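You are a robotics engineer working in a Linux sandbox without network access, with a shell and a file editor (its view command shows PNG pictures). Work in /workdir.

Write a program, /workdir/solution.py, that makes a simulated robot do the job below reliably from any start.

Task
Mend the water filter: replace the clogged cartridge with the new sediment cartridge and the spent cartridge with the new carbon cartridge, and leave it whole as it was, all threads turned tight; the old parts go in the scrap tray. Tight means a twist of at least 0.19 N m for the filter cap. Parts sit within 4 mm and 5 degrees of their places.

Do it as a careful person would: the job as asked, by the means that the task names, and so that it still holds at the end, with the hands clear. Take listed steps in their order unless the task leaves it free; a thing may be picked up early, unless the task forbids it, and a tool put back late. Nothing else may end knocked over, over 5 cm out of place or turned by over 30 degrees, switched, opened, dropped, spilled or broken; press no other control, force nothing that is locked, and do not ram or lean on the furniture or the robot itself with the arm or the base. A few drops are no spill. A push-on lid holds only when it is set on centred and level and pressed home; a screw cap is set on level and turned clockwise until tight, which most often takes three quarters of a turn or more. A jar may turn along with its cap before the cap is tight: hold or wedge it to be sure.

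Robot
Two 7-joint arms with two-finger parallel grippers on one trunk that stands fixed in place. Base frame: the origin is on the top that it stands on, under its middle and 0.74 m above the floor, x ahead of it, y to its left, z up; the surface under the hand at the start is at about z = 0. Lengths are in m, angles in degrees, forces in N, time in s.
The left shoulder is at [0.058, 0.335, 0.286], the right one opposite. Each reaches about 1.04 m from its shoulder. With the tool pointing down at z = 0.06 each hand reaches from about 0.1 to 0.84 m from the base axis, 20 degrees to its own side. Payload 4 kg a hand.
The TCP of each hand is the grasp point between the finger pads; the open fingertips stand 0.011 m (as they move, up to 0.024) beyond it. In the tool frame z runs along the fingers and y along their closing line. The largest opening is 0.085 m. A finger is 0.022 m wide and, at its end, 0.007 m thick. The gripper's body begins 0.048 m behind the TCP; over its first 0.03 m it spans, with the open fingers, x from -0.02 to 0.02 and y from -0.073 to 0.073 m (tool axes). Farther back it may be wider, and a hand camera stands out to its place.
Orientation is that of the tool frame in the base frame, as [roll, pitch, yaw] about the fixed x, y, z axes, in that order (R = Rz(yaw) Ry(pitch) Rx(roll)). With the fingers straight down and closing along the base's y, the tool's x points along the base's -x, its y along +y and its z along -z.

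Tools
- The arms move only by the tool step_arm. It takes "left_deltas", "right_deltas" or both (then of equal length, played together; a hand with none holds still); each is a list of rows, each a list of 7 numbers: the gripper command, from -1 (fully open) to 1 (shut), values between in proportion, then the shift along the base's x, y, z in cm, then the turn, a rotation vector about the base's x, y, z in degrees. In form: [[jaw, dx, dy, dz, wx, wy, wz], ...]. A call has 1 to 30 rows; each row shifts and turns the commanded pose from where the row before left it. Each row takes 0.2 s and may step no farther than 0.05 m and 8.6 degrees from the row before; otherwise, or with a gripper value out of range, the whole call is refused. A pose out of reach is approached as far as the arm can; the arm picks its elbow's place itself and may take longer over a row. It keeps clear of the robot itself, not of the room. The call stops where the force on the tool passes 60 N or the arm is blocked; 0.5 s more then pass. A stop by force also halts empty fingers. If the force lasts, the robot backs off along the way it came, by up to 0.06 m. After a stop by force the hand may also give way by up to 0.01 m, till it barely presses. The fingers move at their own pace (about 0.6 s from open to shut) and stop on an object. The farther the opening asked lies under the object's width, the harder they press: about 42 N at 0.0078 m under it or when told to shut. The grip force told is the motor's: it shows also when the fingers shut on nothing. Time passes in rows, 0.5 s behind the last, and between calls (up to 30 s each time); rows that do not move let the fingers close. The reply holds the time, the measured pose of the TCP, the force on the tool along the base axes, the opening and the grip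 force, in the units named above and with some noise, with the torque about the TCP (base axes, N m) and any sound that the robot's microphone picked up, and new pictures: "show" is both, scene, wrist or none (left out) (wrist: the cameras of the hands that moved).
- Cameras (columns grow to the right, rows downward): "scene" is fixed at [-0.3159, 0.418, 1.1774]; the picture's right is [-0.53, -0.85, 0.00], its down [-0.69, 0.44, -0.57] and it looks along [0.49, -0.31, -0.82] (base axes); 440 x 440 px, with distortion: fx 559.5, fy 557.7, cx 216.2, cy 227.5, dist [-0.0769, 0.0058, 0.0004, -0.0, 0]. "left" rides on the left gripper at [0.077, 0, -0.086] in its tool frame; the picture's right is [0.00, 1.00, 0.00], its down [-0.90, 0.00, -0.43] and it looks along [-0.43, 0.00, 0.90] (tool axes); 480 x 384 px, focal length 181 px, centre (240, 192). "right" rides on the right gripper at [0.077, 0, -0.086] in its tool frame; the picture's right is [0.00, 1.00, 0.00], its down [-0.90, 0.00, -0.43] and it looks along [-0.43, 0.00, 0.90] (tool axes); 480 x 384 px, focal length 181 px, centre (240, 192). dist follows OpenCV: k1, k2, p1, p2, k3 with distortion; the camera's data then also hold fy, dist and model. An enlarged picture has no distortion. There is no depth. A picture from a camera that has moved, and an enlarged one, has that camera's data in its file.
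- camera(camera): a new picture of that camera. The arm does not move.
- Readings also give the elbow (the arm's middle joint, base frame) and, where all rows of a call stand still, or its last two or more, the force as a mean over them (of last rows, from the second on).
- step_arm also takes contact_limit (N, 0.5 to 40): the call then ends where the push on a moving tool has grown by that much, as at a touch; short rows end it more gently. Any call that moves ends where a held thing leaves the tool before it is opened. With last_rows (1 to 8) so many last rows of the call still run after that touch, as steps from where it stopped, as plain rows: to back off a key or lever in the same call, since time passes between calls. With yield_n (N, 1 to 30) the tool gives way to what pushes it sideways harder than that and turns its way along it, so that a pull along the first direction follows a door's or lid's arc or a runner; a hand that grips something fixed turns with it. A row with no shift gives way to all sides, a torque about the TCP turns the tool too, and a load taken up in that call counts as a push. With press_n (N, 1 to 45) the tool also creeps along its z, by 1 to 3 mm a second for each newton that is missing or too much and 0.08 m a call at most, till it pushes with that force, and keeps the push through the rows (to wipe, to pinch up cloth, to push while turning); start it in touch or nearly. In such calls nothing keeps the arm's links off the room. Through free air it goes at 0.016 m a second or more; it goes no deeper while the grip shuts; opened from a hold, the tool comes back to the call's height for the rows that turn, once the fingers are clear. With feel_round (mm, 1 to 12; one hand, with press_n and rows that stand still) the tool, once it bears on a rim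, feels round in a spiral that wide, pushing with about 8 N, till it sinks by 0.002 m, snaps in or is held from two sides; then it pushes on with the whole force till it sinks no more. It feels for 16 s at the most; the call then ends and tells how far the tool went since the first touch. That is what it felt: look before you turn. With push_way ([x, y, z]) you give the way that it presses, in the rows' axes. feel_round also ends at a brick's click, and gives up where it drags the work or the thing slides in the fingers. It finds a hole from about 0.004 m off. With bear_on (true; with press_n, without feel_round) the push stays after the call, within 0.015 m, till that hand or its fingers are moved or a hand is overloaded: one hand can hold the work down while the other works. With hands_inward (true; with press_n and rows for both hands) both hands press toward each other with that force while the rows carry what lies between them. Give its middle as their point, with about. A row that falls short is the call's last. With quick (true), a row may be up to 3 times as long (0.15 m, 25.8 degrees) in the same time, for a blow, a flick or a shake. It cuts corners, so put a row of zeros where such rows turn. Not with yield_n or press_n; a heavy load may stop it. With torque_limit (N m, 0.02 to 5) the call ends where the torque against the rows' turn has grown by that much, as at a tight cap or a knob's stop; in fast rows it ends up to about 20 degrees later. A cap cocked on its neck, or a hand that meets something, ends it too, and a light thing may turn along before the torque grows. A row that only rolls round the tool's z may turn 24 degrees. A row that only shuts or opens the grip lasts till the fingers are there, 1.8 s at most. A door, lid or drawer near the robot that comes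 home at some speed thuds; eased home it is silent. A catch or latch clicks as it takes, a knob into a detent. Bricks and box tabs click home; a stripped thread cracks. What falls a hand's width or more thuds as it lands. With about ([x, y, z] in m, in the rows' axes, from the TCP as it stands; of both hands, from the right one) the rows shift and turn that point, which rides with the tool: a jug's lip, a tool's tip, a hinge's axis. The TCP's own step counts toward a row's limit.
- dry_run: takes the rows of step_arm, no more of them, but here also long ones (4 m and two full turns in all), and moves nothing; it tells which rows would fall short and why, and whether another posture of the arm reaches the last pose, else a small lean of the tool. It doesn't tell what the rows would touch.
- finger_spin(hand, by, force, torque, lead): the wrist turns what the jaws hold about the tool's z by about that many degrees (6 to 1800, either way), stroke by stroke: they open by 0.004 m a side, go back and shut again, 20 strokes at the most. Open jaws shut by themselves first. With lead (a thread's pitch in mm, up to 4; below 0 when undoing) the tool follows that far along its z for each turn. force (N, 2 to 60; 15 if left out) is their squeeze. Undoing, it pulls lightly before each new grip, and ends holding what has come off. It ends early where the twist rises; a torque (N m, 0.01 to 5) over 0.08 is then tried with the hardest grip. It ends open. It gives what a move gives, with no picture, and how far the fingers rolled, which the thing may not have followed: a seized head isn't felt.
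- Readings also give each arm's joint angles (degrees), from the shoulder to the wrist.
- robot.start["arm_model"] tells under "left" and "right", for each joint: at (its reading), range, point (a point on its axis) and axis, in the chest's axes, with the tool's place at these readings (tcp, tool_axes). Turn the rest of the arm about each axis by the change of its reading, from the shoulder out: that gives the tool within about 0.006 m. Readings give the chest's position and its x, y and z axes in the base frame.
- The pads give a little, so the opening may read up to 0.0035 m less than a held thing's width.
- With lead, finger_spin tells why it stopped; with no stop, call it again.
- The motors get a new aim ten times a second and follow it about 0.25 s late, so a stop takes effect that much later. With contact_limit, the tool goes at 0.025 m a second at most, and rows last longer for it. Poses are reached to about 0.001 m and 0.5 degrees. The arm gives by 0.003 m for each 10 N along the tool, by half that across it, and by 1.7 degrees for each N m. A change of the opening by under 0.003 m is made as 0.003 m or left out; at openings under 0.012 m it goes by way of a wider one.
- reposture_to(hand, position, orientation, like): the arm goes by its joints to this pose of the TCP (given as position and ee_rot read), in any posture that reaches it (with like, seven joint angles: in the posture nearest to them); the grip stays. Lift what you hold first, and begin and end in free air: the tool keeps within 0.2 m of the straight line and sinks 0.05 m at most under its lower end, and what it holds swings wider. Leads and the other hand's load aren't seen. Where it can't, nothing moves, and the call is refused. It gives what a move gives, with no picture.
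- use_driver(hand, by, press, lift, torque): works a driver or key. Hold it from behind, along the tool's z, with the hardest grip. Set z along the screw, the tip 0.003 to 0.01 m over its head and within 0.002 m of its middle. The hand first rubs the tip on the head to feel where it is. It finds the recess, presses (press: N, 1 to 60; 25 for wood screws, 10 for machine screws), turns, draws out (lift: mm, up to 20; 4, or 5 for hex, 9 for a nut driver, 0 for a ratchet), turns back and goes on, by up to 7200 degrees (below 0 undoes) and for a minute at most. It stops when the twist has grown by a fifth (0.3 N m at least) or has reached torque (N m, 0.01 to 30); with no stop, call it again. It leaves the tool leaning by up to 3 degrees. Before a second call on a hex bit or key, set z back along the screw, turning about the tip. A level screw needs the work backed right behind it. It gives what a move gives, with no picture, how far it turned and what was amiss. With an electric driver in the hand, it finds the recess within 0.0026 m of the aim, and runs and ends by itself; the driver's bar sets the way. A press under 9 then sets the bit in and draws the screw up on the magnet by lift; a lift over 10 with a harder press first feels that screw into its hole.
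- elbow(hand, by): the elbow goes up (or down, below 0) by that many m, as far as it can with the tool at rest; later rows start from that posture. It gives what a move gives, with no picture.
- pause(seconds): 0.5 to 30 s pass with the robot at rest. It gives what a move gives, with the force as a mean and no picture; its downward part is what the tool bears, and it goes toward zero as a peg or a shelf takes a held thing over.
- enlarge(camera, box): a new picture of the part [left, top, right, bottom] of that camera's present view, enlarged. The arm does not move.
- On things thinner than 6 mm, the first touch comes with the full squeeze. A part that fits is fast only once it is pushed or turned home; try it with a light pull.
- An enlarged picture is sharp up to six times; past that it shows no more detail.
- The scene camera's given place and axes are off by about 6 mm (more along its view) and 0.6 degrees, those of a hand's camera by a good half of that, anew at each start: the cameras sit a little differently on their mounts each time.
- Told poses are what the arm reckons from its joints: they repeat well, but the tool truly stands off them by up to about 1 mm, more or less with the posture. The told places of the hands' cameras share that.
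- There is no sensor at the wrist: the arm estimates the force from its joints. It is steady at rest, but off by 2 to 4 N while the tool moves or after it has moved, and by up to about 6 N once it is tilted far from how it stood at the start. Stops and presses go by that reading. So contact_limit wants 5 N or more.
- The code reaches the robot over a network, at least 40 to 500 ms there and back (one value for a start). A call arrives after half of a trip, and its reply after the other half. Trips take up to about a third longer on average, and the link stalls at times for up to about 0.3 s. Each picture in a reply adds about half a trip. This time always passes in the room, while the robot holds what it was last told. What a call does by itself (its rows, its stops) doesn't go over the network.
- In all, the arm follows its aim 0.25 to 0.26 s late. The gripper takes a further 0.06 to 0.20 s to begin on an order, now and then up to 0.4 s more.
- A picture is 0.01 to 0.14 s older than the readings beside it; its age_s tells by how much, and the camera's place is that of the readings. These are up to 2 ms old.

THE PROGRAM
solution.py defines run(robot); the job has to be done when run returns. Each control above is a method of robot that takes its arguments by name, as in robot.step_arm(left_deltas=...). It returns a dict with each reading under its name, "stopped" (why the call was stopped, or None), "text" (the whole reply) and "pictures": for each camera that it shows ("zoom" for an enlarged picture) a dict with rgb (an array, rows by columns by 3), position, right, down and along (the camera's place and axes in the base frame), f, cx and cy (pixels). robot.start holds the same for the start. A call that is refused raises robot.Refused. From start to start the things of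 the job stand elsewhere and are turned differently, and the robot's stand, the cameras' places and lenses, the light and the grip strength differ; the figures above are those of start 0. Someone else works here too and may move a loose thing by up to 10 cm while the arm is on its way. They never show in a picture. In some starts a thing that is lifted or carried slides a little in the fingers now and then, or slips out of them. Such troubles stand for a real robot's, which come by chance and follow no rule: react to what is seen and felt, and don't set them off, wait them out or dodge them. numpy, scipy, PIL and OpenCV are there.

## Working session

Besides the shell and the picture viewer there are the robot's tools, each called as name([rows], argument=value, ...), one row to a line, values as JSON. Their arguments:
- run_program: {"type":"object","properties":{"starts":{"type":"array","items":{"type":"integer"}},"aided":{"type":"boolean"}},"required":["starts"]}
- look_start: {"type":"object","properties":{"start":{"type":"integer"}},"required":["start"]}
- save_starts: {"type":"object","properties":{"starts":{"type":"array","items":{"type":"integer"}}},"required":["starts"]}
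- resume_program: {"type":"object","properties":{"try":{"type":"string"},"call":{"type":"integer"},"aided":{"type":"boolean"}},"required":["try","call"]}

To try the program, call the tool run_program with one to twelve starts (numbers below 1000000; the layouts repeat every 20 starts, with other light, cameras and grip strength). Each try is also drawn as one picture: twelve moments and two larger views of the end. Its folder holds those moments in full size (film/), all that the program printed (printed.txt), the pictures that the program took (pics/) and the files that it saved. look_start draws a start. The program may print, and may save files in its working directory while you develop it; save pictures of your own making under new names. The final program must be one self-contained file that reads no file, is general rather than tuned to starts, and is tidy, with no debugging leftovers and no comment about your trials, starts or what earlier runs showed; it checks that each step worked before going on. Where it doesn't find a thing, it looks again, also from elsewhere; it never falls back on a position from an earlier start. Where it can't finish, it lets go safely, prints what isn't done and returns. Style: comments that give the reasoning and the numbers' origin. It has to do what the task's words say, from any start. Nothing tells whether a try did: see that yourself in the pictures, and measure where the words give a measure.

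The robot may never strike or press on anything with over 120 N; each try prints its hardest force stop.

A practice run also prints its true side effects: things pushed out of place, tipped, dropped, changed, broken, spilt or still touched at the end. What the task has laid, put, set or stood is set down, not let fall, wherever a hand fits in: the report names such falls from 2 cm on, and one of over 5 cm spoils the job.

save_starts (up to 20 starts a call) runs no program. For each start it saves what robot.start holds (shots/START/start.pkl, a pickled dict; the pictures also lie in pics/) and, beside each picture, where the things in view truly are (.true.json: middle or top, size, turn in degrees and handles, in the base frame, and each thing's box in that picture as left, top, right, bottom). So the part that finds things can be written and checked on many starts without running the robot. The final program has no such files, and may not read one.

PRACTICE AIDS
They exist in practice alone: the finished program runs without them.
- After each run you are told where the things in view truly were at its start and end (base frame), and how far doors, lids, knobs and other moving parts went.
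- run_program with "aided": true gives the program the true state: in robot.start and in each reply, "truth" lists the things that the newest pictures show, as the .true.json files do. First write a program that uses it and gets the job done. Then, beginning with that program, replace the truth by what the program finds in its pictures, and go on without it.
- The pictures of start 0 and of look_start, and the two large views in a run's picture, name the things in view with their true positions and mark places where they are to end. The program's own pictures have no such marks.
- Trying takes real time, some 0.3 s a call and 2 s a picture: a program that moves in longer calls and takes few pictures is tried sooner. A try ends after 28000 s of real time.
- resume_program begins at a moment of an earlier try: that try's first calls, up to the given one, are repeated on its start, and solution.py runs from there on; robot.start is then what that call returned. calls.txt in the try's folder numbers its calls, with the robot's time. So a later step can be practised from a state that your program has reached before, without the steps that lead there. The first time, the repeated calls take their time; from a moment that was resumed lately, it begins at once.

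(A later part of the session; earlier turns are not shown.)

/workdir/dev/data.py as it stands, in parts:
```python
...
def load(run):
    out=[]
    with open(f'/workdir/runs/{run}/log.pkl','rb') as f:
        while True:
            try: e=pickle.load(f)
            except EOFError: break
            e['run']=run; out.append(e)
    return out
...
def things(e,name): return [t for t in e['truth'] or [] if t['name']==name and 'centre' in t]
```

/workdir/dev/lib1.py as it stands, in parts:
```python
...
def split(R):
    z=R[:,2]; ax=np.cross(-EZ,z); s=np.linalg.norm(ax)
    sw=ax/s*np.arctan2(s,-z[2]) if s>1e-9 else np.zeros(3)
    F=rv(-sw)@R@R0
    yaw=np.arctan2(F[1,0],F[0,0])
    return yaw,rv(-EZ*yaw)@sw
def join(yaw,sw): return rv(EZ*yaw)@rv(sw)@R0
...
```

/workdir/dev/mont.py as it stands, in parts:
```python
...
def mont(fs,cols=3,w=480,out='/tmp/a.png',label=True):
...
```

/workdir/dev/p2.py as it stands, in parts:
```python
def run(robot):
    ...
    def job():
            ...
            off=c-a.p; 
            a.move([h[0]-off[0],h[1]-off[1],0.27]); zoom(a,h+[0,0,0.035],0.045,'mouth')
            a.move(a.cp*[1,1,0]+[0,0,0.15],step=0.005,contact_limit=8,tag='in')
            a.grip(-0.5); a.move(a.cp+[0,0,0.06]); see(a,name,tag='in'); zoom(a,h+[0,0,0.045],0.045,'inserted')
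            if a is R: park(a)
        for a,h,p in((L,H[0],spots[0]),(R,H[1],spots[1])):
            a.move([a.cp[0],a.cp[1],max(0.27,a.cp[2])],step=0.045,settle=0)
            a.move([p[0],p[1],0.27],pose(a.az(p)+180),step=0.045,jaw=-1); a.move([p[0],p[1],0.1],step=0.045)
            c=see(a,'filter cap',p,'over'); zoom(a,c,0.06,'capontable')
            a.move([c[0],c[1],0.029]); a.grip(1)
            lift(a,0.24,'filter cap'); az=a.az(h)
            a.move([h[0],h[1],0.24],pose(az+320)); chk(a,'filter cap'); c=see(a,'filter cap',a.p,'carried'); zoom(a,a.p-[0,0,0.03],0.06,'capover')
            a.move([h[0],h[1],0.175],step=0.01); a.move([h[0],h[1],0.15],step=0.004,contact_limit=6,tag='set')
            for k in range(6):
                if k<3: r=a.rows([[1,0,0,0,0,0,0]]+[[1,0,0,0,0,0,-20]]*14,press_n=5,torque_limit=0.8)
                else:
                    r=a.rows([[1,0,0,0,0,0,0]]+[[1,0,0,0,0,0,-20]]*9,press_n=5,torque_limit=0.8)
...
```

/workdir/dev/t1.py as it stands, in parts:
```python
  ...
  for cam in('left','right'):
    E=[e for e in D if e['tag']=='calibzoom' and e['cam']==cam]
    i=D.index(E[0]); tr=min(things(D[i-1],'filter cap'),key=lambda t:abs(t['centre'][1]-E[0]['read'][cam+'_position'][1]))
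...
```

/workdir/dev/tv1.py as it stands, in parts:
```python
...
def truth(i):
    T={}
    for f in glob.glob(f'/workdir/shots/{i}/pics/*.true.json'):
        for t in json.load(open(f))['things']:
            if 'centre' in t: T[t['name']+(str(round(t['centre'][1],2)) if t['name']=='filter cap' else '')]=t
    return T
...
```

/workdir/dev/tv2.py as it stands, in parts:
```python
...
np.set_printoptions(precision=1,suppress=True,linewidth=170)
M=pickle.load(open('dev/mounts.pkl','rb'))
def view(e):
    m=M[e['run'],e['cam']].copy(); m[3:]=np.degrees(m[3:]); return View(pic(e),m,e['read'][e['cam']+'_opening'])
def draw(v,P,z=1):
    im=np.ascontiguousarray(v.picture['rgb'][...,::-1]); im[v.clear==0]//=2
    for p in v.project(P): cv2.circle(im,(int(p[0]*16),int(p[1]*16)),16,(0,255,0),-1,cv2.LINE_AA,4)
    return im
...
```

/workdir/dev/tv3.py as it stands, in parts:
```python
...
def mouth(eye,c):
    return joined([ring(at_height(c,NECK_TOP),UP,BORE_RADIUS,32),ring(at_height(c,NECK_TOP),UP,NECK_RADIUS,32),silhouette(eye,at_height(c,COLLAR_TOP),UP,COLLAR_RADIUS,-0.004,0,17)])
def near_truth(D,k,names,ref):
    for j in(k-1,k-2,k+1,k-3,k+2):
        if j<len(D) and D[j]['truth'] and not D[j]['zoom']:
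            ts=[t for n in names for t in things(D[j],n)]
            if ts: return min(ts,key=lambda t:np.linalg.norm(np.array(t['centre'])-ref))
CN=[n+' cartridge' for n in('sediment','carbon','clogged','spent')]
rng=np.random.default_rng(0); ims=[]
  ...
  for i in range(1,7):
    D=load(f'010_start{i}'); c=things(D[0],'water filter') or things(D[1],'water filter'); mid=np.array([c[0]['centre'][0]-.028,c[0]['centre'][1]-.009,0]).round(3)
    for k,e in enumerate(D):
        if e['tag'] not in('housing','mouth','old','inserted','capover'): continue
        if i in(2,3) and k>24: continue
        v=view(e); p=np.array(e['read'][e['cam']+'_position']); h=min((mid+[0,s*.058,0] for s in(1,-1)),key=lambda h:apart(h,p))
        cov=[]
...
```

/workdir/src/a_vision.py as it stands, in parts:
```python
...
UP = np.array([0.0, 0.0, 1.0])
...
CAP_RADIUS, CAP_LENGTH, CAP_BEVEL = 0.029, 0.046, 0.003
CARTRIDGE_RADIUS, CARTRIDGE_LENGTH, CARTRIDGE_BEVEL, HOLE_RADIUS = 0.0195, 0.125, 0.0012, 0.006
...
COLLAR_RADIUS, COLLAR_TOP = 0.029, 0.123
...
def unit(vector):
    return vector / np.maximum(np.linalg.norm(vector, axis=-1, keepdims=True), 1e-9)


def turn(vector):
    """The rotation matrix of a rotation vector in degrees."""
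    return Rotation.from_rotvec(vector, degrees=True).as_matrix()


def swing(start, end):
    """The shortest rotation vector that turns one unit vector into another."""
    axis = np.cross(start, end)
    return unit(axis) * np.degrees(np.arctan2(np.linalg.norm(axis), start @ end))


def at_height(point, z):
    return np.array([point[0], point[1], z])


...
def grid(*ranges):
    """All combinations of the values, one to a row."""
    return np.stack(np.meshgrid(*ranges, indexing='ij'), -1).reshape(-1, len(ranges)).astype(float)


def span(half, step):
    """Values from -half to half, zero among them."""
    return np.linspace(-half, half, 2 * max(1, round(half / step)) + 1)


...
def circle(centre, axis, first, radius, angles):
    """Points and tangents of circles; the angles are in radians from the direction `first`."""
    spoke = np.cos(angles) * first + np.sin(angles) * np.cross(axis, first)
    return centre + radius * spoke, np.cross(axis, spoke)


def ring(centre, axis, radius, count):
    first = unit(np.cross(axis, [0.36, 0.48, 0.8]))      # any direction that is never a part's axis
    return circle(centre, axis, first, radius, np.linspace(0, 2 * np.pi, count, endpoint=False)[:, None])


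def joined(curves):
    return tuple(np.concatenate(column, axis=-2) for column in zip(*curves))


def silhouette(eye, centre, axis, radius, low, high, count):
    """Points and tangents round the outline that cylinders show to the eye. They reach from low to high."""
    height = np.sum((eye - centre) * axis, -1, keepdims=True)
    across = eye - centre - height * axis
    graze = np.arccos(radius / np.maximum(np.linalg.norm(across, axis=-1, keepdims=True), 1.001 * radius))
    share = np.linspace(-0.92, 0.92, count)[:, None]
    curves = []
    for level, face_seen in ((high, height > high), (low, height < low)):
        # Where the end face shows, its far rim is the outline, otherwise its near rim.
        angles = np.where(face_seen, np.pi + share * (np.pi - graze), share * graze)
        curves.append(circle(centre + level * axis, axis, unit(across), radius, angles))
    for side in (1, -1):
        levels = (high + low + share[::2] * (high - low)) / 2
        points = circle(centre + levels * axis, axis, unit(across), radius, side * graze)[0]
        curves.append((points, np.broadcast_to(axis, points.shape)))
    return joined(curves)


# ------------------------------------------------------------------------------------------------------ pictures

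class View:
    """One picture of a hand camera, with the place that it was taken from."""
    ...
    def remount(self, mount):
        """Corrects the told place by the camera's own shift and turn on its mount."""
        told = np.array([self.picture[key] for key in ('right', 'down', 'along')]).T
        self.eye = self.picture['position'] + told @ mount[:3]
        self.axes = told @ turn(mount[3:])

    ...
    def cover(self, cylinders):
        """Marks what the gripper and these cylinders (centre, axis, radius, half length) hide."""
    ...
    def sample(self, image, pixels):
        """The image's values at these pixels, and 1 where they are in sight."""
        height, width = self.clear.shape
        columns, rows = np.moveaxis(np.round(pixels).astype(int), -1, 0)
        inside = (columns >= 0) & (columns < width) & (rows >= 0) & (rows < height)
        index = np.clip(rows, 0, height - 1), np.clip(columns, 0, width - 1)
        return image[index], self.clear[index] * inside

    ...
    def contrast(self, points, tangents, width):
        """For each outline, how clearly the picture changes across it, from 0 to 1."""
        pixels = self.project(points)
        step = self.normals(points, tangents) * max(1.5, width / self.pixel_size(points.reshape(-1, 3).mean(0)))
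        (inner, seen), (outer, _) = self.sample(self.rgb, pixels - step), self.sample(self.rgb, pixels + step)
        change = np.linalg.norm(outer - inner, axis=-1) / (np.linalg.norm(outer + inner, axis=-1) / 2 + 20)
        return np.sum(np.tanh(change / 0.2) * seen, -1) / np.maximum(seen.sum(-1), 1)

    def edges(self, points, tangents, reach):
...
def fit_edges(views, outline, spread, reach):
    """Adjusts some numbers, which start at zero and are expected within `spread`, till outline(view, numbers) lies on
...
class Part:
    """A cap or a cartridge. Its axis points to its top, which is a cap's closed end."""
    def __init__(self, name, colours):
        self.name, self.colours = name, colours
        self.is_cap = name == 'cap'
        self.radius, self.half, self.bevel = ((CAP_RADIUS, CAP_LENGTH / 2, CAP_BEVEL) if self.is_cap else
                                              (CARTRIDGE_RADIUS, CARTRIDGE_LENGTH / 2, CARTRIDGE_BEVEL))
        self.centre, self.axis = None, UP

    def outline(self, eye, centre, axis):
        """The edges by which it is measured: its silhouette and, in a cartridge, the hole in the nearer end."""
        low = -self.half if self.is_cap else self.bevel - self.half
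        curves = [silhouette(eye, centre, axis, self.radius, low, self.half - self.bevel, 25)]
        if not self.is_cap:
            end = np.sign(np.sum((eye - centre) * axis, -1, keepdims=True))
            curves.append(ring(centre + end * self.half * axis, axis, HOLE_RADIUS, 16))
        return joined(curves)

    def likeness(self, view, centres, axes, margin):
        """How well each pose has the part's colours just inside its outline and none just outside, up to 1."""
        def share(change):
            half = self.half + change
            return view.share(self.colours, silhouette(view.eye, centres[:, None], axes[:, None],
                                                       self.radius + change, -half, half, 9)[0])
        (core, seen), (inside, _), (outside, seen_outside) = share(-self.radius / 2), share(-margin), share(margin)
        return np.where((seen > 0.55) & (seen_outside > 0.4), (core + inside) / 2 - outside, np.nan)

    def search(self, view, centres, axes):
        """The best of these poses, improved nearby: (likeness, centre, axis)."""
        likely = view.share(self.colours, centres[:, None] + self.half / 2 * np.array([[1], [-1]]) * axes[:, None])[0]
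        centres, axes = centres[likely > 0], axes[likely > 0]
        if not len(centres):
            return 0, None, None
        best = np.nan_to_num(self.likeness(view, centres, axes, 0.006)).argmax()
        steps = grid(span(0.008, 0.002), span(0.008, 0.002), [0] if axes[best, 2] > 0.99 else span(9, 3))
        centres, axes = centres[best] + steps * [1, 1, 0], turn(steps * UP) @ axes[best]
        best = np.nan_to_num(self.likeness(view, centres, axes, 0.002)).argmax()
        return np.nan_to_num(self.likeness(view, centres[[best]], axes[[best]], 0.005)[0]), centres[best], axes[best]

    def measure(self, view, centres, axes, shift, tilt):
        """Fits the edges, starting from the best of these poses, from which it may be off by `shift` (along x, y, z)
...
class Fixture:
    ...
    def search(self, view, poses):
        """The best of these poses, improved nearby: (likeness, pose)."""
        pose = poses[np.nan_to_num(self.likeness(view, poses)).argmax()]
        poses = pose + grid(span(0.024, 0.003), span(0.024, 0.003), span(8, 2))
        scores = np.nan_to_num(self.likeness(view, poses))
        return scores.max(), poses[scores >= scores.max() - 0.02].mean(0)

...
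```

View /tmp/a.png

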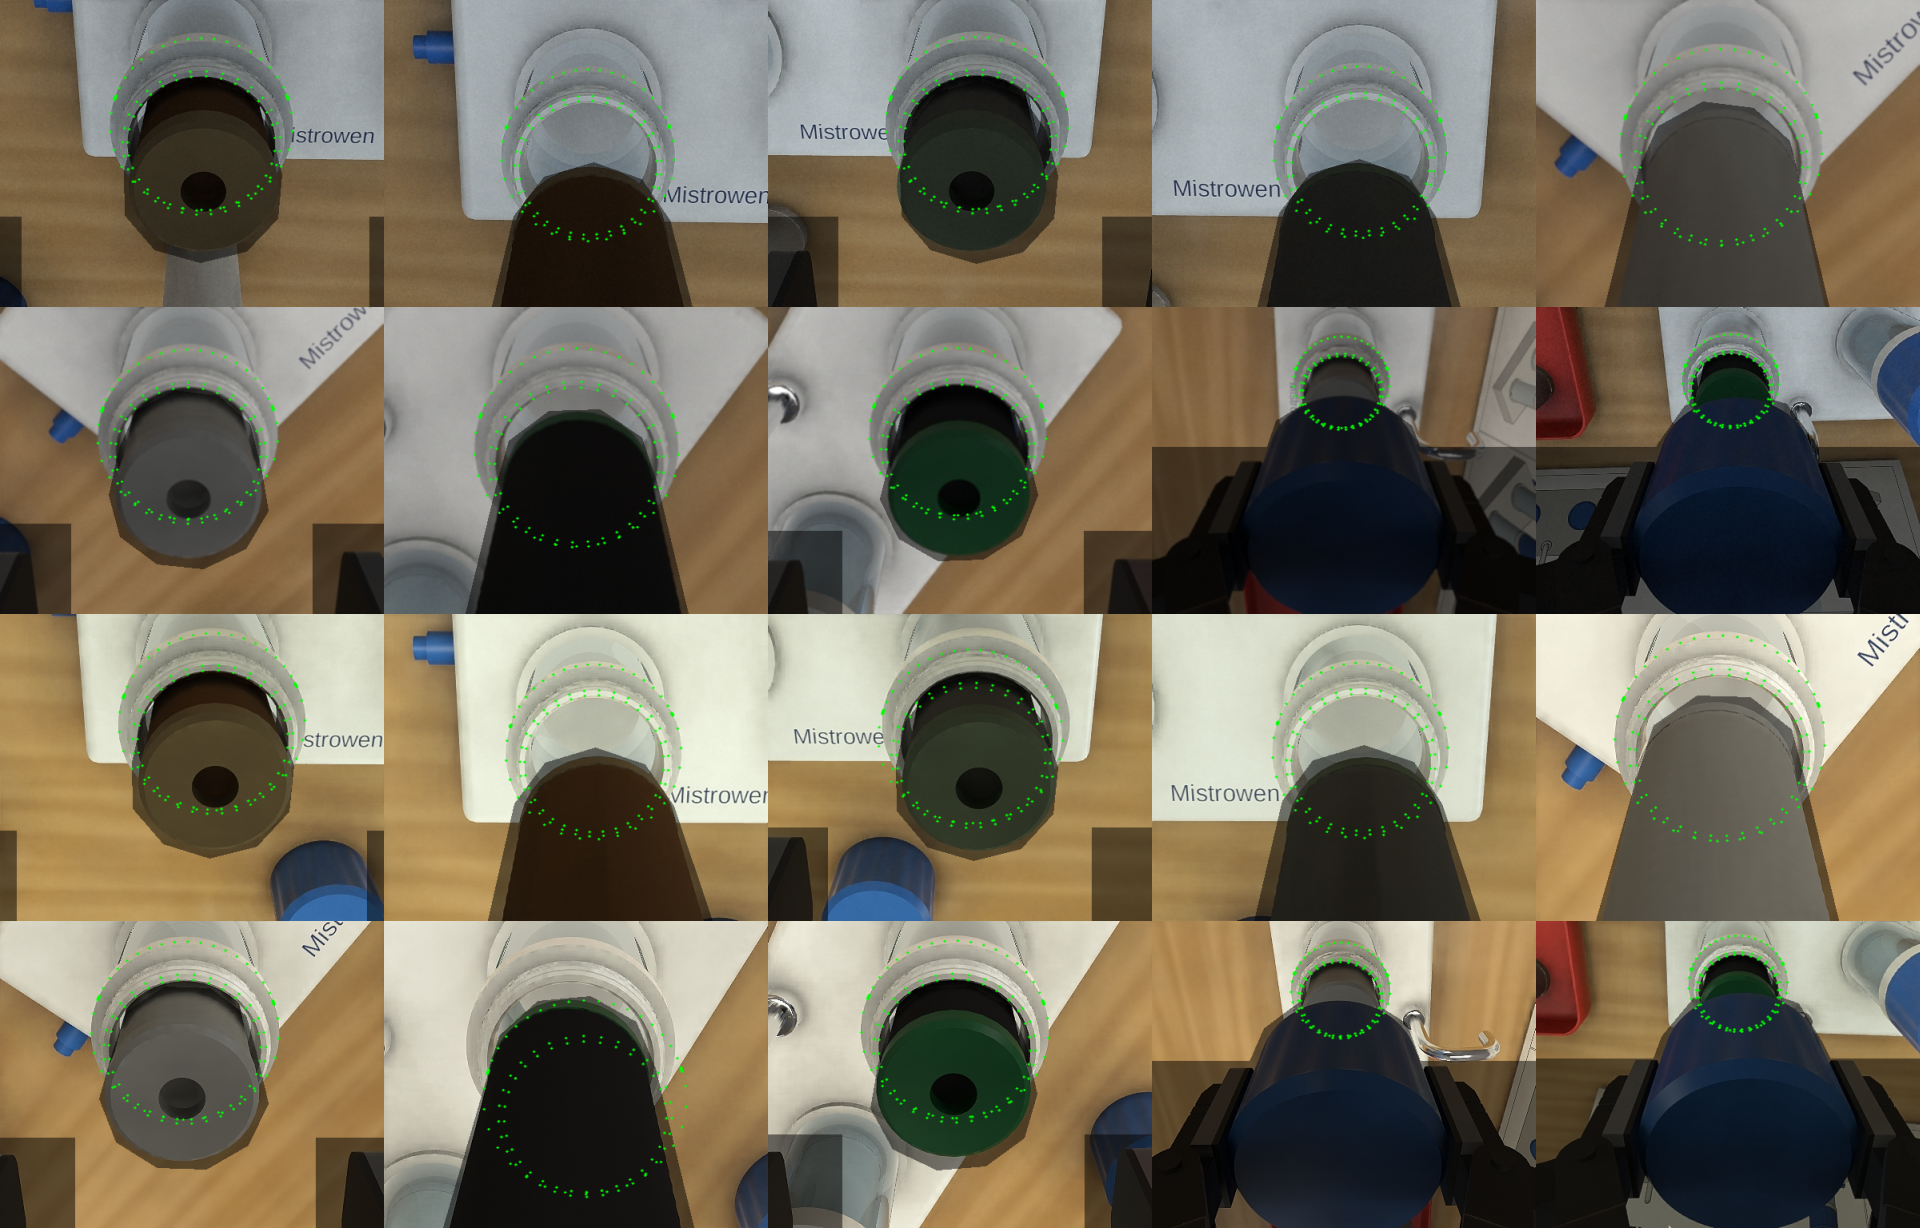

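```bash
cd /workdir && python3 - <<'E'
import re
s=open('src/a_vision.py').read()
s=s.replace("""        (inner, seen), (outer, _) = self.sample(self.rgb, pixels - step), self.sample(self.rgb, pixels + step)
        change = np.linalg.norm(outer - inner, axis=-1) / (np.linalg.norm(outer + inner, axis=-1) / 2 + 20)
        return np.sum(np.tanh(change / 0.2) * seen, -1) / np.maximum(seen.sum(-1), 1)
""","""        (inner, seen), (outer, seen_too) = self.sample(self.rgb, pixels - step), self.sample(self.rgb, pixels + step)
        change = np.linalg.norm(outer - inner, axis=-1) / (np.linalg.norm(outer + inner, axis=-1) / 2 + 20)
        # Strong edges count no more than fair ones, and a hidden point as a faint one.
        return np.where(seen & seen_too, np.tanh(change / 0.12), 0.25).mean(-1)
""")
open('src/a_vision.py','w').write(s)
E
python3 dev/tv3.py | awk '{print}' | python3 -c "
import sys,re,numpy as np
for l in sys.stdin:
    a=re.findall(r'\[([^\]]*)\] \[([^\]]*)\] (\S+)',l); e=[np.hypot(*map(float,x[1].split())) for x in a]
    if max(e)>1.7: print(l.strip())
"
cat > dev/tv4.py <<'E'
import sys; sys.path[:0]=['src','dev']
from tv3 import *
ims=[]
for i in range(1,7):
    D=load(f'010_start{i}')
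    for k,e in enumerate(D):
        tag=e['tag']
        if tag not in('calibzoom','heldcap','old','new','heldnew','inserted','capontable','capover','closed'): continue
        if i in(2,3) and k>24: continue
        if tag=='calibzoom' and k%3: continue
        v=view(e); p=np.array(e['read'][e['cam']+'_position']); iscap='cap' in tag or tag in('calibzoom','closed')
        P=Part('cap' if iscap else 'x',()); t=near_truth(D,k,['filter cap'] if iscap else CN,p-[0,0,.06]); c=np.array(t['centre'])
        held=tag in('heldcap','heldnew','capover')
        if tag in('old','inserted'): v.cover([(at_height(c,.07),UP,.03,.065)]); 
        if tag in('old','inserted'):
            v.cover([]); P.outline=lambda eye,c,a:joined([ring(c+P.half*a,a,HOLE_RADIUS,16),ring(c+(P.half-P.bevel)*a,a,P.radius,32)])
        g=c+[*rng.uniform(-.004,.004,2),rng.uniform(-.002,.002)]
        if held:
            g=c+[*rng.uniform(-.001,.001,2),rng.uniform(-.008,.008)]
            R=Rotation.from_euler('xyz',e['read'][e['cam']+'_ee_rot'],degrees=True).as_matrix()
            G=grid(span(.012,.0015),span(.003,.0015),span(9,1.5)); A=turn(G[:,2:]*R[:,1])@UP; C=p+(turn(G[:,2:]*R[:,1])@(g-p))+G[:,:1]*A+G[:,1:2]*R[:,0]
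            q,c1,a1=P.measure(v,C,A,[.002,.002,.002],2)
        else:
            C=g+grid(span(.006,.001),span(.006,.001),[0]); q,c1,a1=P.measure(v,C,np.tile(UP,(len(C),1)),[.002,.002,.003],.05)
        print(i,tag,e['cam'][0],(c1-c)*1000,swing(UP,a1)[:2] if held else '','%.2f'%q,t['tilt'] or '')
        if i==1: ims.append(draw(v,P.outline(v.eye,c1,a1)[0]))
mont(ims,5,384)
E
python3 dev/tv4.py | paste - - -
```

```text
1 calibzoom l [ 0.7 -0.2 -2.2]  0.95 	1 heldcap l [0.2 1.4 0. ] [-4.5 -0.3] 0.94 	1 calibzoom r [ 0.2 -0.1  0.1]  0.97 
1 heldcap r [-1.6 -0.   1.2] [-0.2 -4. ] 0.95 1	1 old r [ 0.2 -0.3 -0.3]  0.77 	1 old r [ 0.4 -0.3 -0.3]  0.83 
1 new l [-1.1  1.1 -2.8]  0.92 	1 heldnew l [-0.7  1.1 -1.9] [-0.2  0.2] 0.85 	1 inserted l [ 0.1  0.1 -0.8]  0.83 
1 new l [-1.   0.9 -3.9]  0.91 	1 heldnew l [-1.   1.4 -2.9] [-0.4 -0.1] 0.97 	1 inserted l [-0.1  0.7 -2.1]  0.94 
1 capontable l [-0.9  0.3 -2.7]  0.88 	1 capover l [ 0.5  1.3 -0. ] [-4.4  0.2] 0.91 	1 closed l [ 0.2  0.7 -1.3]  0.95 
1 capontable r [ 0.4  0.  -0.7]  0.93 	1 capover r [-0.7  0.   1.7] [ 0.  -3.7] 0.97 	1 closed r [ 0.3 -0.2 -0.2]  0.98 
2 calibzoom l [ 0.9 -0.1 -0.3]  0.97 	2 heldcap l [-0.3  0.5  0.8] [-3.6 -0.9] 0.95 	2 calibzoom r [-0.6  0.1 -0. ]  0.97 
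2 heldcap r [-1.  -1.1  1.2] [ 0.8 -3.5] 0.94 	3 calibzoom l [ 0.9  0.3 -2.4]  1.00 	3 heldcap l [-0.1  1.5 -0.6] [-3.8 -0.4] 0.91 
3 calibzoom r [-0.9 -0.3  0.1]  0.97 	3 heldcap r [-2.7 -0.9  1.8] [ 1.3 -5.5] 0.97 	4 calibzoom l [ 1.2 -0.1 -2.2]  0.97 
4 heldcap l [-0.6  1.3 -1.3] [-4.7 -0.8] 0.98 	4 calibzoom r [-0.7  0.6  0.3]  0.99 	4 heldcap r [-2.8 -1.   1.9] [ 0.4 -2.8] 0.91 
4 old r [-0.4 -0.1  0.4]  0.88 	4 old r [0.3 0.  0. ]  0.81 	4 new r [-0.9 -1.7 -2.1]  0.91 
4 heldnew r [-0.9  0.1 -1.5] [ 0.3 -0.9] 0.90 1	4 inserted r [-0.3 -0.4 -0. ]  0.79 	4 new l [-0.1  2.8 -4.8]  0.91 
5 calibzoom l [-0.  -0.5 -0.2]  0.99 	5 heldcap l [-0.   1.2  0.8] [-4.5  0.3] 0.97 	5 calibzoom r [0.4 0.5 0.6]  0.97 
5 heldcap r [-1.9 -0.2  1.9] [ 0.8 -4.6] 0.93 	5 old r [4.5 0.3 5.4]  0.60 	5 old r [0.5 0.1 0.3]  0.79 
5 new l [-0.8 -0.3 -1.9]  0.86 	5 heldnew l [  1.9  -3.  -11.4] [-8.5 -5.7] 0.48 	5 inserted l [ 0.5 -0.7 -0.2]  0.81 
5 new l [-2.4  1.2 -3.6]  0.90 	5 heldnew l [-0.6  1.1  0. ] [-0.2 -0.5] 0.90 	5 inserted l [ 0.1 -0.9 -0.5]  0.98 
5 capontable l [-0.7 -1.5 -1.2]  0.95 	5 capover l [-0.2 -1.6 -2.8] [ 1.1 -0.7] 0.91 	5 closed l [ 0.3 -0.5 -0.3]  1.00 
5 capontable r [ 0.4  0.8 -0.2]  0.91 	5 capover r [-1.2 -0.5  1.8] [ 0.9 -3.6] 0.92 	5 closed r [ 0.5 -0.2  0.5]  0.95 
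6 calibzoom l [ 0.4 -0.1 -0.3]  0.97 	6 heldcap l [1.2 1.4 1.6] [-4.4  0.5] 0.95 	6 calibzoom r [-0.5 -0.2  0.6]  0.99 
6 heldcap r [-0.9 -0.8  1.8] [ 1.  -3.5] 0.95 	6 old r [-0.1 -0.8  0.8]  0.73 	6 old r [ 0.3 -0.8  0.9]  0.77 
6 new l [-0.   0.4 -1. ]  0.95 	6 heldnew l [-0.6  0.5 -0.5] [-0.  -0.9] 0.88 	6 inserted l [0.5 0.2 0.3]  0.83 
6 new l [ 0.5  0.6 -0.5]  0.91 	6 heldnew l [ 0.3  0.2 -0.6] [-0.4 -0.3] 0.86 	6 inserted l [ 0.7 -0.3  0.3]  0.90 
6 capontable l [ 0.1  0.5 -0.9]  0.95 	6 capover l [0.5 0.6 1.7] [-3.4  0.6] 0.97 	6 closed l [ 1.3 -0.2 -0.3]  1.00 
6 capontable r [-0.1 -0.6  0. ]  0.89 	6 capover r [-1.4  0.2  2.5] [ 0.9 -3.4] 0.88 	6 closed r [-0. -1.  1.]  0.92 
```

View /tmp/a.png

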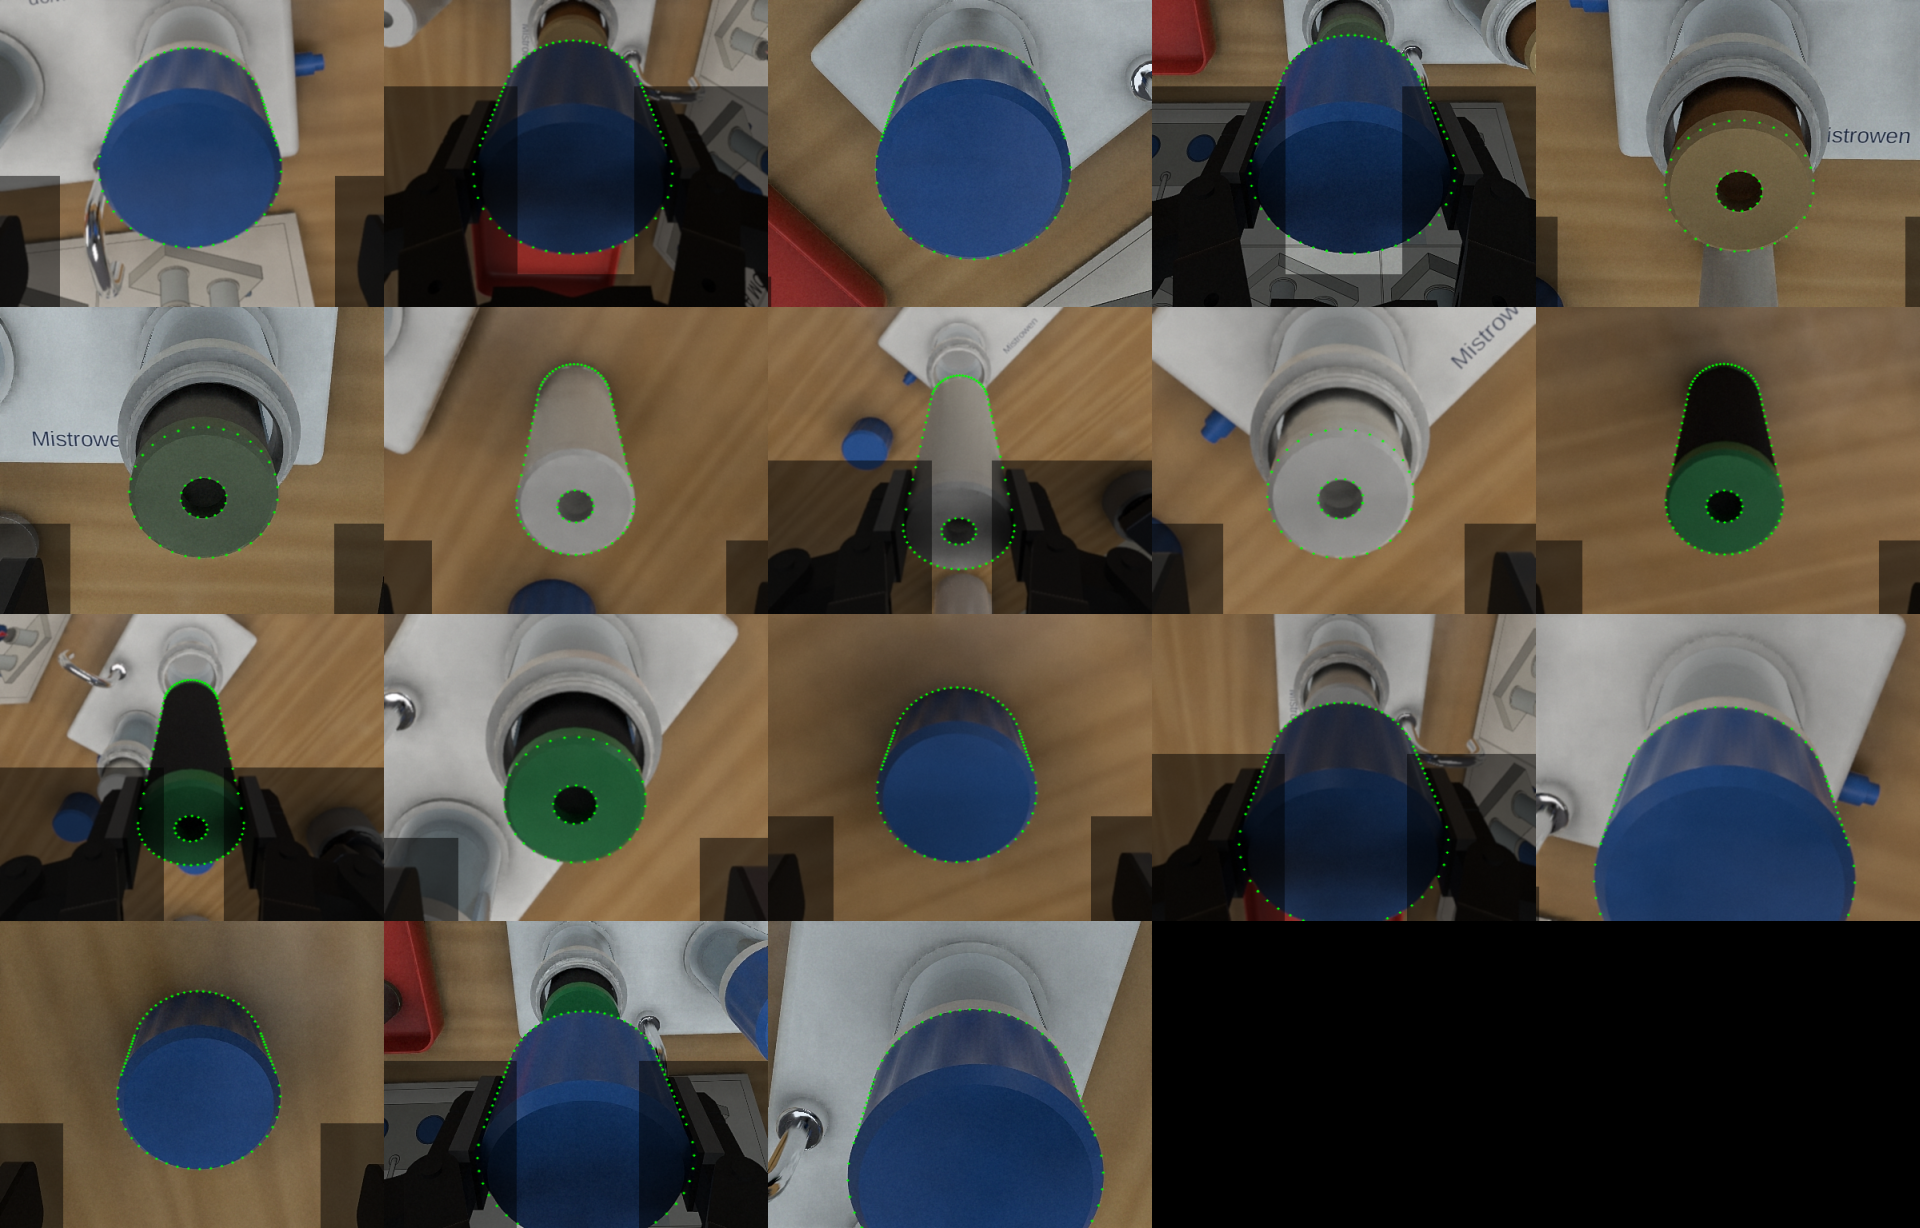

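```bash
cd /workdir && python3 - <<'E'
s=open('src/a_vision.py').read()
old=s[s.index("def silhouette("):s.index("# ------------------------------------------------------------------------------------------------------ pictures")]
new='''def silhouette(eye, centre, axis, radius, half, count, bevels=(0, 0)):
    """Points and tangents round the outline that cylinders show to the eye. The bevels are those of top and foot."""
    height = np.sum((eye - centre) * axis, -1, keepdims=True)
    across = eye - centre - height * axis
    graze = np.arccos(radius / np.maximum(np.linalg.norm(across, axis=-1, keepdims=True), 1.001 * radius))
    share = np.linspace(-0.92, 0.92, count)[:, None]
    curves = []
    for end, bevel in zip((1, -1), bevels):
        # Where the end face shows, its far rim is the outline, otherwise its near rim.
        face_seen = end * height > half
        middle = centre + end * (half - bevel) * axis
        angles = np.where(face_seen, np.pi + share * (np.pi - graze), share * graze)
        points, tangents = circle(middle, axis, unit(across), radius, angles)
        spokes = (points - middle) / radius
        bevel_seen = np.sum((spokes + end * axis) * (eye - points), -1, keepdims=True) > 0
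        curves.append((points + (bevel_seen != face_seen) * bevel * (end * axis - spokes), tangents))
    for side in (1, -1):
        points = circle(centre + share[::2] * half * axis, axis, unit(across), radius, side * graze)[0]
        curves.append((points, np.broadcast_to(axis, points.shape)))
    return joined(curves)


'''
s=s.replace(old,new)
old=s[s.index("    def outline(self, eye"):s.index("    def search(self, view, centres")]
new='''    def outline(self, eye, centre, axis):
        """The edges by which it is measured: its silhouette, and in a cartridge the hole in the nearer end."""
        if self.is_cap:
            return silhouette(eye, centre, axis, self.radius, self.half, 25, (CAP_BEVEL, 0))
        end = np.sign(np.sum((eye - centre) * axis, -1, keepdims=True))
        return joined([silhouette(eye, centre, axis, self.radius, self.half, 25, (CARTRIDGE_BEVEL,) * 2),
                       ring(centre + end * self.half * axis, axis, HOLE_RADIUS, 24)])

    def likeness(self, view, centres, axes, margin):
        """How well each pose has the part's colours just inside its outline and none just outside, up to 1."""
        def share(change):
            return view.share(self.colours, silhouette(view.eye, centres[:, None], axes[:, None],
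                                                       self.radius + change, self.half + change, 9)[0])
        (core, seen), (inside, _), (outside, seen_outside) = share(-self.radius / 2), share(-margin), share(margin)
        return np.where((seen > 0.55) & (seen_outside > 0.4), (core + inside) / 2 - outside, np.nan)

'''
s=s.replace(old,new)
s=s.replace("""        self.radius, self.half, self.bevel = ((CAP_RADIUS, CAP_LENGTH / 2, CAP_BEVEL) if self.is_cap else
                                              (CARTRIDGE_RADIUS, CARTRIDGE_LENGTH / 2, CARTRIDGE_BEVEL))
""","""        self.radius = CAP_RADIUS if self.is_cap else CARTRIDGE_RADIUS
        self.half = (CAP_LENGTH if self.is_cap else CARTRIDGE_LENGTH) / 2
""")
open('src/a_vision.py','w').write(s)
s=open('dev/tv3.py').read()
s=s.replace("silhouette(eye,at_height(c,COLLAR_TOP),UP,COLLAR_RADIUS,-0.004,0,17)","silhouette(eye,at_height(c,COLLAR_TOP-.002),UP,COLLAR_RADIUS,0.002,17)")
open('dev/tv3.py','w').write(s)
E
cat > dev/tv5.py <<'E'
import sys; sys.path[:0]=['src','dev']
from tv3 import *
N={}
for i in range(1,7):
  D=load(f'010_start{i}')
  for cam in('left','right'):
    E=[e for e in D if e['tag']=='calibzoom' and e['cam']==cam]
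    k=D.index(E[0]); c0=np.array(min(things(D[k-1],'filter cap'),key=lambda t:abs(t['centre'][1]-E[0]['read'][cam+'_position'][1]))['centre'])
    V=[View(pic(e),np.zeros(6),.085) for e in E]; P=Part('cap',()); o=[]
    for sp in([0,0],[1,0],[0,1]):
        for v in V: v.picture['f0']=v.picture.get('f0',v.picture['f'])
        m0=M[E[0]['run'],cam]*[1,1,1,57.3,57.3,57.3]
        def ol(v,x):
            v.remount(m0+x[:6]); v.picture['f']=v.picture['f0']*(1+x[8]); P.radius=CAP_RADIUS+x[9]; return P.outline(v.eye,c0+[*x[6:8],0],UP)
        x,q=fit_edges(V,ol,[.004]*3+[.4]*3+[.01]*2+[.02*sp[0]+1e-6,.001*sp[1]+1e-7],.002)
        m=m0+x[:6]
        o.append('%s %s c%s f%.1f r%.2f q%.2f'%(m[:3]*1000,m[3:],x[6:8]*1000,x[8]*100,x[9]*1000,q))
        if sp==[0,0]: N[E[0]['run'],cam]=m/[1,1,1,57.3,57.3,57.3]
    print(i,cam[0],' | '.join(o))
pickle.dump(N,open('dev/mounts2.pkl','wb'))
E
python3 dev/tv5.py
```

```text
1 l [ 0.9 -2.4 -7.3] [0.  0.2 0.1] c[-0.1 -0.1] f-0.0 r-0.00 q0.96 | [ 0.8 -2.6 -6.1] [-0.1  0.2  0.1] c[-0.1 -0.1] f-0.6 r0.00 q0.96 | [ 0.9 -2.4 -7.2] [0.  0.2 0.1] c[-0.1 -0.1] f-0.0 r-0.02 q0.96
1 r [-1.6 -1.5 -3.2] [ 0.2 -0.3 -0.1] c[ 0.3 -0.2] f0.0 r0.00 q0.96 | [-1.6 -1.3 -4.3] [ 0.3 -0.3 -0.1] c[ 0.3 -0.2] f0.7 r0.00 q0.96 | [-1.6 -1.8 -4.1] [ 0.1 -0.3 -0.1] c[ 0.3 -0.2] f-0.0 r0.17 q0.96
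2 l [-0.6  2.4  3. ] [0.6 0.4 0.2] c[ 0.8 -0.1] f-0.0 r-0.00 q0.96 | [-0.7  2.3  3.4] [0.6 0.4 0.2] c[ 0.8 -0.1] f-0.2 r0.00 q0.97 | [-0.6  2.4  3.1] [0.6 0.3 0.2] c[ 0.8 -0.1] f-0.0 r-0.01 q0.97
2 r [ 0.8  1.6 -1.4] [ 0.2 -0.3 -0.2] c[-0.4 -0.1] f0.0 r0.00 q0.96 | [ 0.8  1.7 -1.9] [ 0.2 -0.3 -0.2] c[-0.4 -0.1] f0.3 r0.00 q0.96 | [ 0.8  1.4 -2.2] [ 0.1 -0.3 -0.2] c[-0.4 -0.1] f-0.0 r0.13 q0.96
3 l [-0.6  2.7 -9.7] [-0.1 -0.  -0.1] c[0.3 0.3] f-0.0 r-0.00 q0.98 | [-0.6  2.4 -8.2] [-0.2 -0.  -0.1] c[0.3 0.3] f-0.8 r0.00 q0.98 | [-0.6  2.7 -9.6] [-0.1 -0.  -0.1] c[0.3 0.3] f-0.0 r-0.01 q0.98
3 r [0.  0.1 5.8] [-0.1 -0.5 -0.2] c[-1.  -0.3] f-0.0 r-0.00 q0.97 | [0.  0.  6.3] [-0.1 -0.5 -0.2] c[-0.9 -0.4] f-0.3 r-0.00 q0.97 | [0.  0.2 6.2] [-0.  -0.5 -0.2] c[-0.9 -0.4] f0.0 r-0.07 q0.97
4 l [-0.6  1.  -4.2] [-0.7  0.4  0.1] c[0.3 0.2] f-0.0 r0.00 q0.99 | [-0.6  0.8 -2.8] [-0.8  0.4  0.1] c[0.3 0.2] f-0.8 r0.00 q0.99 | [-0.6  1.  -4.2] [-0.7  0.4  0.1] c[0.3 0.2] f-0.0 r0.01 q0.99
4 r [ 2.4  3.7 -2.8] [0.  0.2 0. ] c[-0.5  0.4] f0.0 r0.00 q0.97 | [ 2.4  3.9 -3.4] [0.  0.2 0. ] c[-0.5  0.4] f0.4 r0.00 q0.97 | [ 2.4  3.5 -3.5] [-0.1  0.2  0. ] c[-0.5  0.4] f-0.0 r0.13 q0.97
5 l [3.4 0.3 0.9] [-0.1 -0.1 -0.2] c[-0.1 -0.4] f0.0 r0.00 q0.99 | [3.4 0.3 0.8] [-0.1 -0.1 -0.2] c[-0.1 -0.4] f0.0 r0.00 q0.99 | [3.4 0.2 0.5] [-0.1 -0.1 -0.2] c[-0.1 -0.4] f-0.0 r0.07 q0.99
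5 r [ 0.7  2.8 -0.9] [ 0.4 -0.1 -0. ] c[0.7 0.4] f0.0 r0.00 q0.98 | [ 0.7  3.  -1.8] [ 0.5 -0.1 -0. ] c[0.7 0.4] f0.5 r0.00 q0.98 | [ 0.8  2.6 -1.6] [ 0.4 -0.1 -0. ] c[0.7 0.4] f0.0 r0.12 q0.98
6 l [2.2 1.8 1.9] [ 0.   0.2 -0. ] c[ 0.3 -0. ] f0.0 r0.00 q0.96 | [2.2 1.9 1.7] [ 0.   0.2 -0. ] c[ 0.3 -0. ] f0.1 r0.00 q0.96 | [2.2 1.7 1.5] [-0.   0.2 -0. ] c[ 0.3 -0. ] f-0.0 r0.07 q0.96
6 r [-4.1  5.   1.9] [ 0.5 -0.2 -0.1] c[-0.3 -0.3] f0.0 r0.00 q0.97 | [-4.1  5.2  1.2] [ 0.6 -0.2 -0.1] c[-0.3 -0.3] f0.4 r0.00 q0.97 | [-4.1  4.9  1.2] [ 0.5 -0.2 -0.1] c[-0.3 -0.3] f-0.0 r0.12 q0.97
```

```bash
cd /workdir && sed -i 's/mounts.pkl/mounts2.pkl/' dev/tv2.py && sed -i 's/P.half-P.bevel/P.half-CARTRIDGE_BEVEL/' dev/tv4.py && sed -i "s/if i==1: ims/if q<.72 or np.linalg.norm(c1-c)>.004: ims/" dev/tv4.py && python3 dev/tv4.py | grep -v "calibzoom\|closed" | paste - - -; python3 dev/tv3.py | cut -d'|' -f1 | awk -F'] ' '{print $1,$2,$3}' | sed 's/\[[^[]*\[/[/' | paste - - - - 
```

```text
1 heldcap l [0.3 1.6 1.5] [-2.7  0.1] 0.95 	1 heldcap r [-3.  -0.2  1.5] [-0.  -8.7] 0.95 1	1 old r [ 0.1 -0.3 -0.2]  0.77 
1 old r [ 0.3 -0.2 -0.2]  0.83 	1 new l [-0.7  0.5 -0.9]  0.92 	1 heldnew l [-0.2  0.5  0.1] [-0.2  0.2] 0.87 
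1 inserted l [ 0.6 -0.5  1.3]  0.81 	1 new l [-0.5  0.8 -2. ]  0.92 	1 heldnew l [-0.5  0.7 -0.7] [-0.3 -0.1] 0.97 
1 inserted l [0.3 0.1 0.1]  0.94 	1 capontable l [-0.2 -0.1 -0.4]  0.88 	1 capover l [0.6 1.7 1.7] [-3.2  0.4] 0.97 
1 capontable r [ 0.3 -0.  -0.6]  0.92 	1 capover r [-0.4  0.   1.6] [-0.2 -3.2] 0.93 	2 heldcap l [-0.2  0.3  0.7] [-3.4 -0.5] 0.95 
2 heldcap r [-0.3 -0.8  0.5] [ 0.3 -3.1] 0.94 	3 heldcap l [-0.1  1.8  1.5] [-2.8 -0.4] 0.95 	3 heldcap r [-2.2 -0.7  0.9] [ 0.8 -3.7] 0.97 
4 heldcap l [-0.3  1.8  0.7] [-3.6 -0.5] 1.00 	4 heldcap r [-1.8 -0.7  1.1] [ 0.1 -1.9] 0.91 	4 old r [-1.  -0.1  0. ]  0.88 
4 old r [-0.2 -0.  -0.3]  0.81 	4 new r [-0.9 -1.9 -2. ]  0.95 	4 heldnew r [-1.1 -0.3 -1.8] [ 0.4 -0.9] 0.91 1
4 inserted r [-0.5 -0.8 -0.3]  0.79 	4 new l [ 0.2  1.9 -2.4]  0.93 	5 heldcap l [0.1 1.  0.6] [-3.4  0.8] 1.00 
5 heldcap r [-0.8  0.2  0.9] [ 0.1 -2.6] 0.90 	5 old r [4.2 0.3 5.1]  0.60 	5 old r [ 0.2  0.1 -0. ]  0.79 
5 new l [-0.5 -0.2 -1.5]  0.87 	5 heldnew l [ 6.6 -9.3  6.9] [-4.7 -3.2] 0.57 	5 inserted l [ 0.7 -0.9  0.3]  0.83 
5 new l [-2.1  1.2 -3.3]  0.90 	5 heldnew l [-0.6  1.1  0. ] [-0.4 -0.7] 0.99 	5 inserted l [ 0.2 -1.2 -0. ]  0.98 
5 capontable l [-0.5 -1.3 -0.7]  0.96 	5 capover l [-0.1 -1.3 -2.4] [ 1.1 -0.7] 0.93 	5 capontable r [ 0.4  0.5 -0.5]  0.92 
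5 capover r [-0.8 -0.4  1.1] [ 1.  -3.5] 0.92 	6 heldcap l [1.2 0.9 1.2] [-2.8  0.6] 0.97 	6 heldcap r [-0.2 -0.8  0.6] [ 1.2 -3.3] 0.95 
6 old r [-0.5 -0.8  0.1]  0.73 	6 old r [-0.1 -0.8  0.3]  0.79 	6 new l [ 0.   0.2 -0.7]  0.96 
6 heldnew l [-0.5  0.4 -0.2] [-0.1 -0.9] 0.89 	6 inserted l [ 0.6 -0.   0.6]  0.83 	6 new l [ 0.6  0.5 -0.3]  0.92 
6 heldnew l [ 0.3  0.1 -0.4] [-0.4 -0.3] 0.87 	6 inserted l [ 0.8 -0.5  0.6]  0.90 	6 capontable l [ 0.1  0.3 -0.5]  0.95 
6 capover l [0.5 0.9 2. ] [-3.8  0.5] 0.97 	6 capontable r [-0.2 -1.  -0.5]  0.89 	6 capover r [-0.7  0.   1.6] [ 1.3 -3. ] 0.90 
1 old r [-0.1  0.2 0.56 	1 housing r [ 0.7 -0.  0.75 	1 old r [ 0.6 -0.  0.65 	1 housing r [1.1 0.  0.79 
1 mouth l [-0.1  0.5 0.55 	1 inserted l [-0.1  0.4 0.59 	1 mouth l [0.4 0.4 0.56 	1 inserted l [0.2 0.3 0.61 
1 capover l [ 0.  -0.2 0.57 	1 capover r [ 0.6 -0.2 0.61 	4 old r [-1.4 -1.2 0.62 	4 housing r [-0.6 -1.2 0.77 
4 old r [-1.6 -1.  0.64 	4 housing r [-1.3 -0.6 0.76 	4 mouth r [-0.8 -0.9 0.64 	4 inserted r [-1.1 -1.3 0.59 
5 old r [0.1 0.1 0.56 	5 housing r [1.4 0.  0.74 	5 old r [0.1 0.1 0.61 	5 housing r [ 1.2 -0.  0.83 
5 mouth l [-0.1 -0.6 0.63 	5 inserted l [-0.1 -0.4 0.65 	5 mouth l [ 0.2 -0.7 0.59 	5 inserted l [-0.3 -0.7 0.71 
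5 capover l [-0.4 -1.  0.67 	5 capover r [ 0.9 -0.1 0.70 	6 old r [-0.7 -0.8 0.59 	6 housing r [ 0.4 -0.5 0.75 
6 old r [-0.4 -0.8 0.63 	6 housing r [ 0.5 -0.6 0.72 	6 mouth l [ 0.2 -0.6 0.70 	6 inserted l [ 0.1 -0.2 0.68 
6 mouth l [ 0.8 -0.6 0.69 	6 inserted l [ 0.2 -0.4 0.73 	6 capover l [ 0.2 -1.4 0.68 	6 capover r [-0.1 -0.4 0.71 
```

```bash
cd /workdir && cat > /tmp/s.py <<'E'
import sys; sys.path[:0]=['src','dev']
from tv3 import *
ims=[]
for i,tag,j in((6,'heldcap',1),(2,'heldcap',1),(6,'closed',1),(5,'old',0),(5,'heldnew',0),(6,'capontable',1)):
    D=load(f'010_start{i}'); k=[k for k,e in enumerate(D) if e['tag']==tag][j]; e=D[k]; v=view(e); p=np.array(e['read'][e['cam']+'_position'])
    iscap='cap' in tag or tag=='closed'
    P=Part('cap' if iscap else 'x',()); t=near_truth(D,k,['filter cap'] if iscap else CN,p-[0,0,.06]); c=np.array(t['centre'])
    v.clear[:]=1; im=draw(v,P.outline(v.eye,c,UP)[0]); ims.append(cv2.convertScaleAbs(im,alpha=1.4))
mont(ims,3,640)
E
python3 /tmp/s.py
```

```text
(no output)
```

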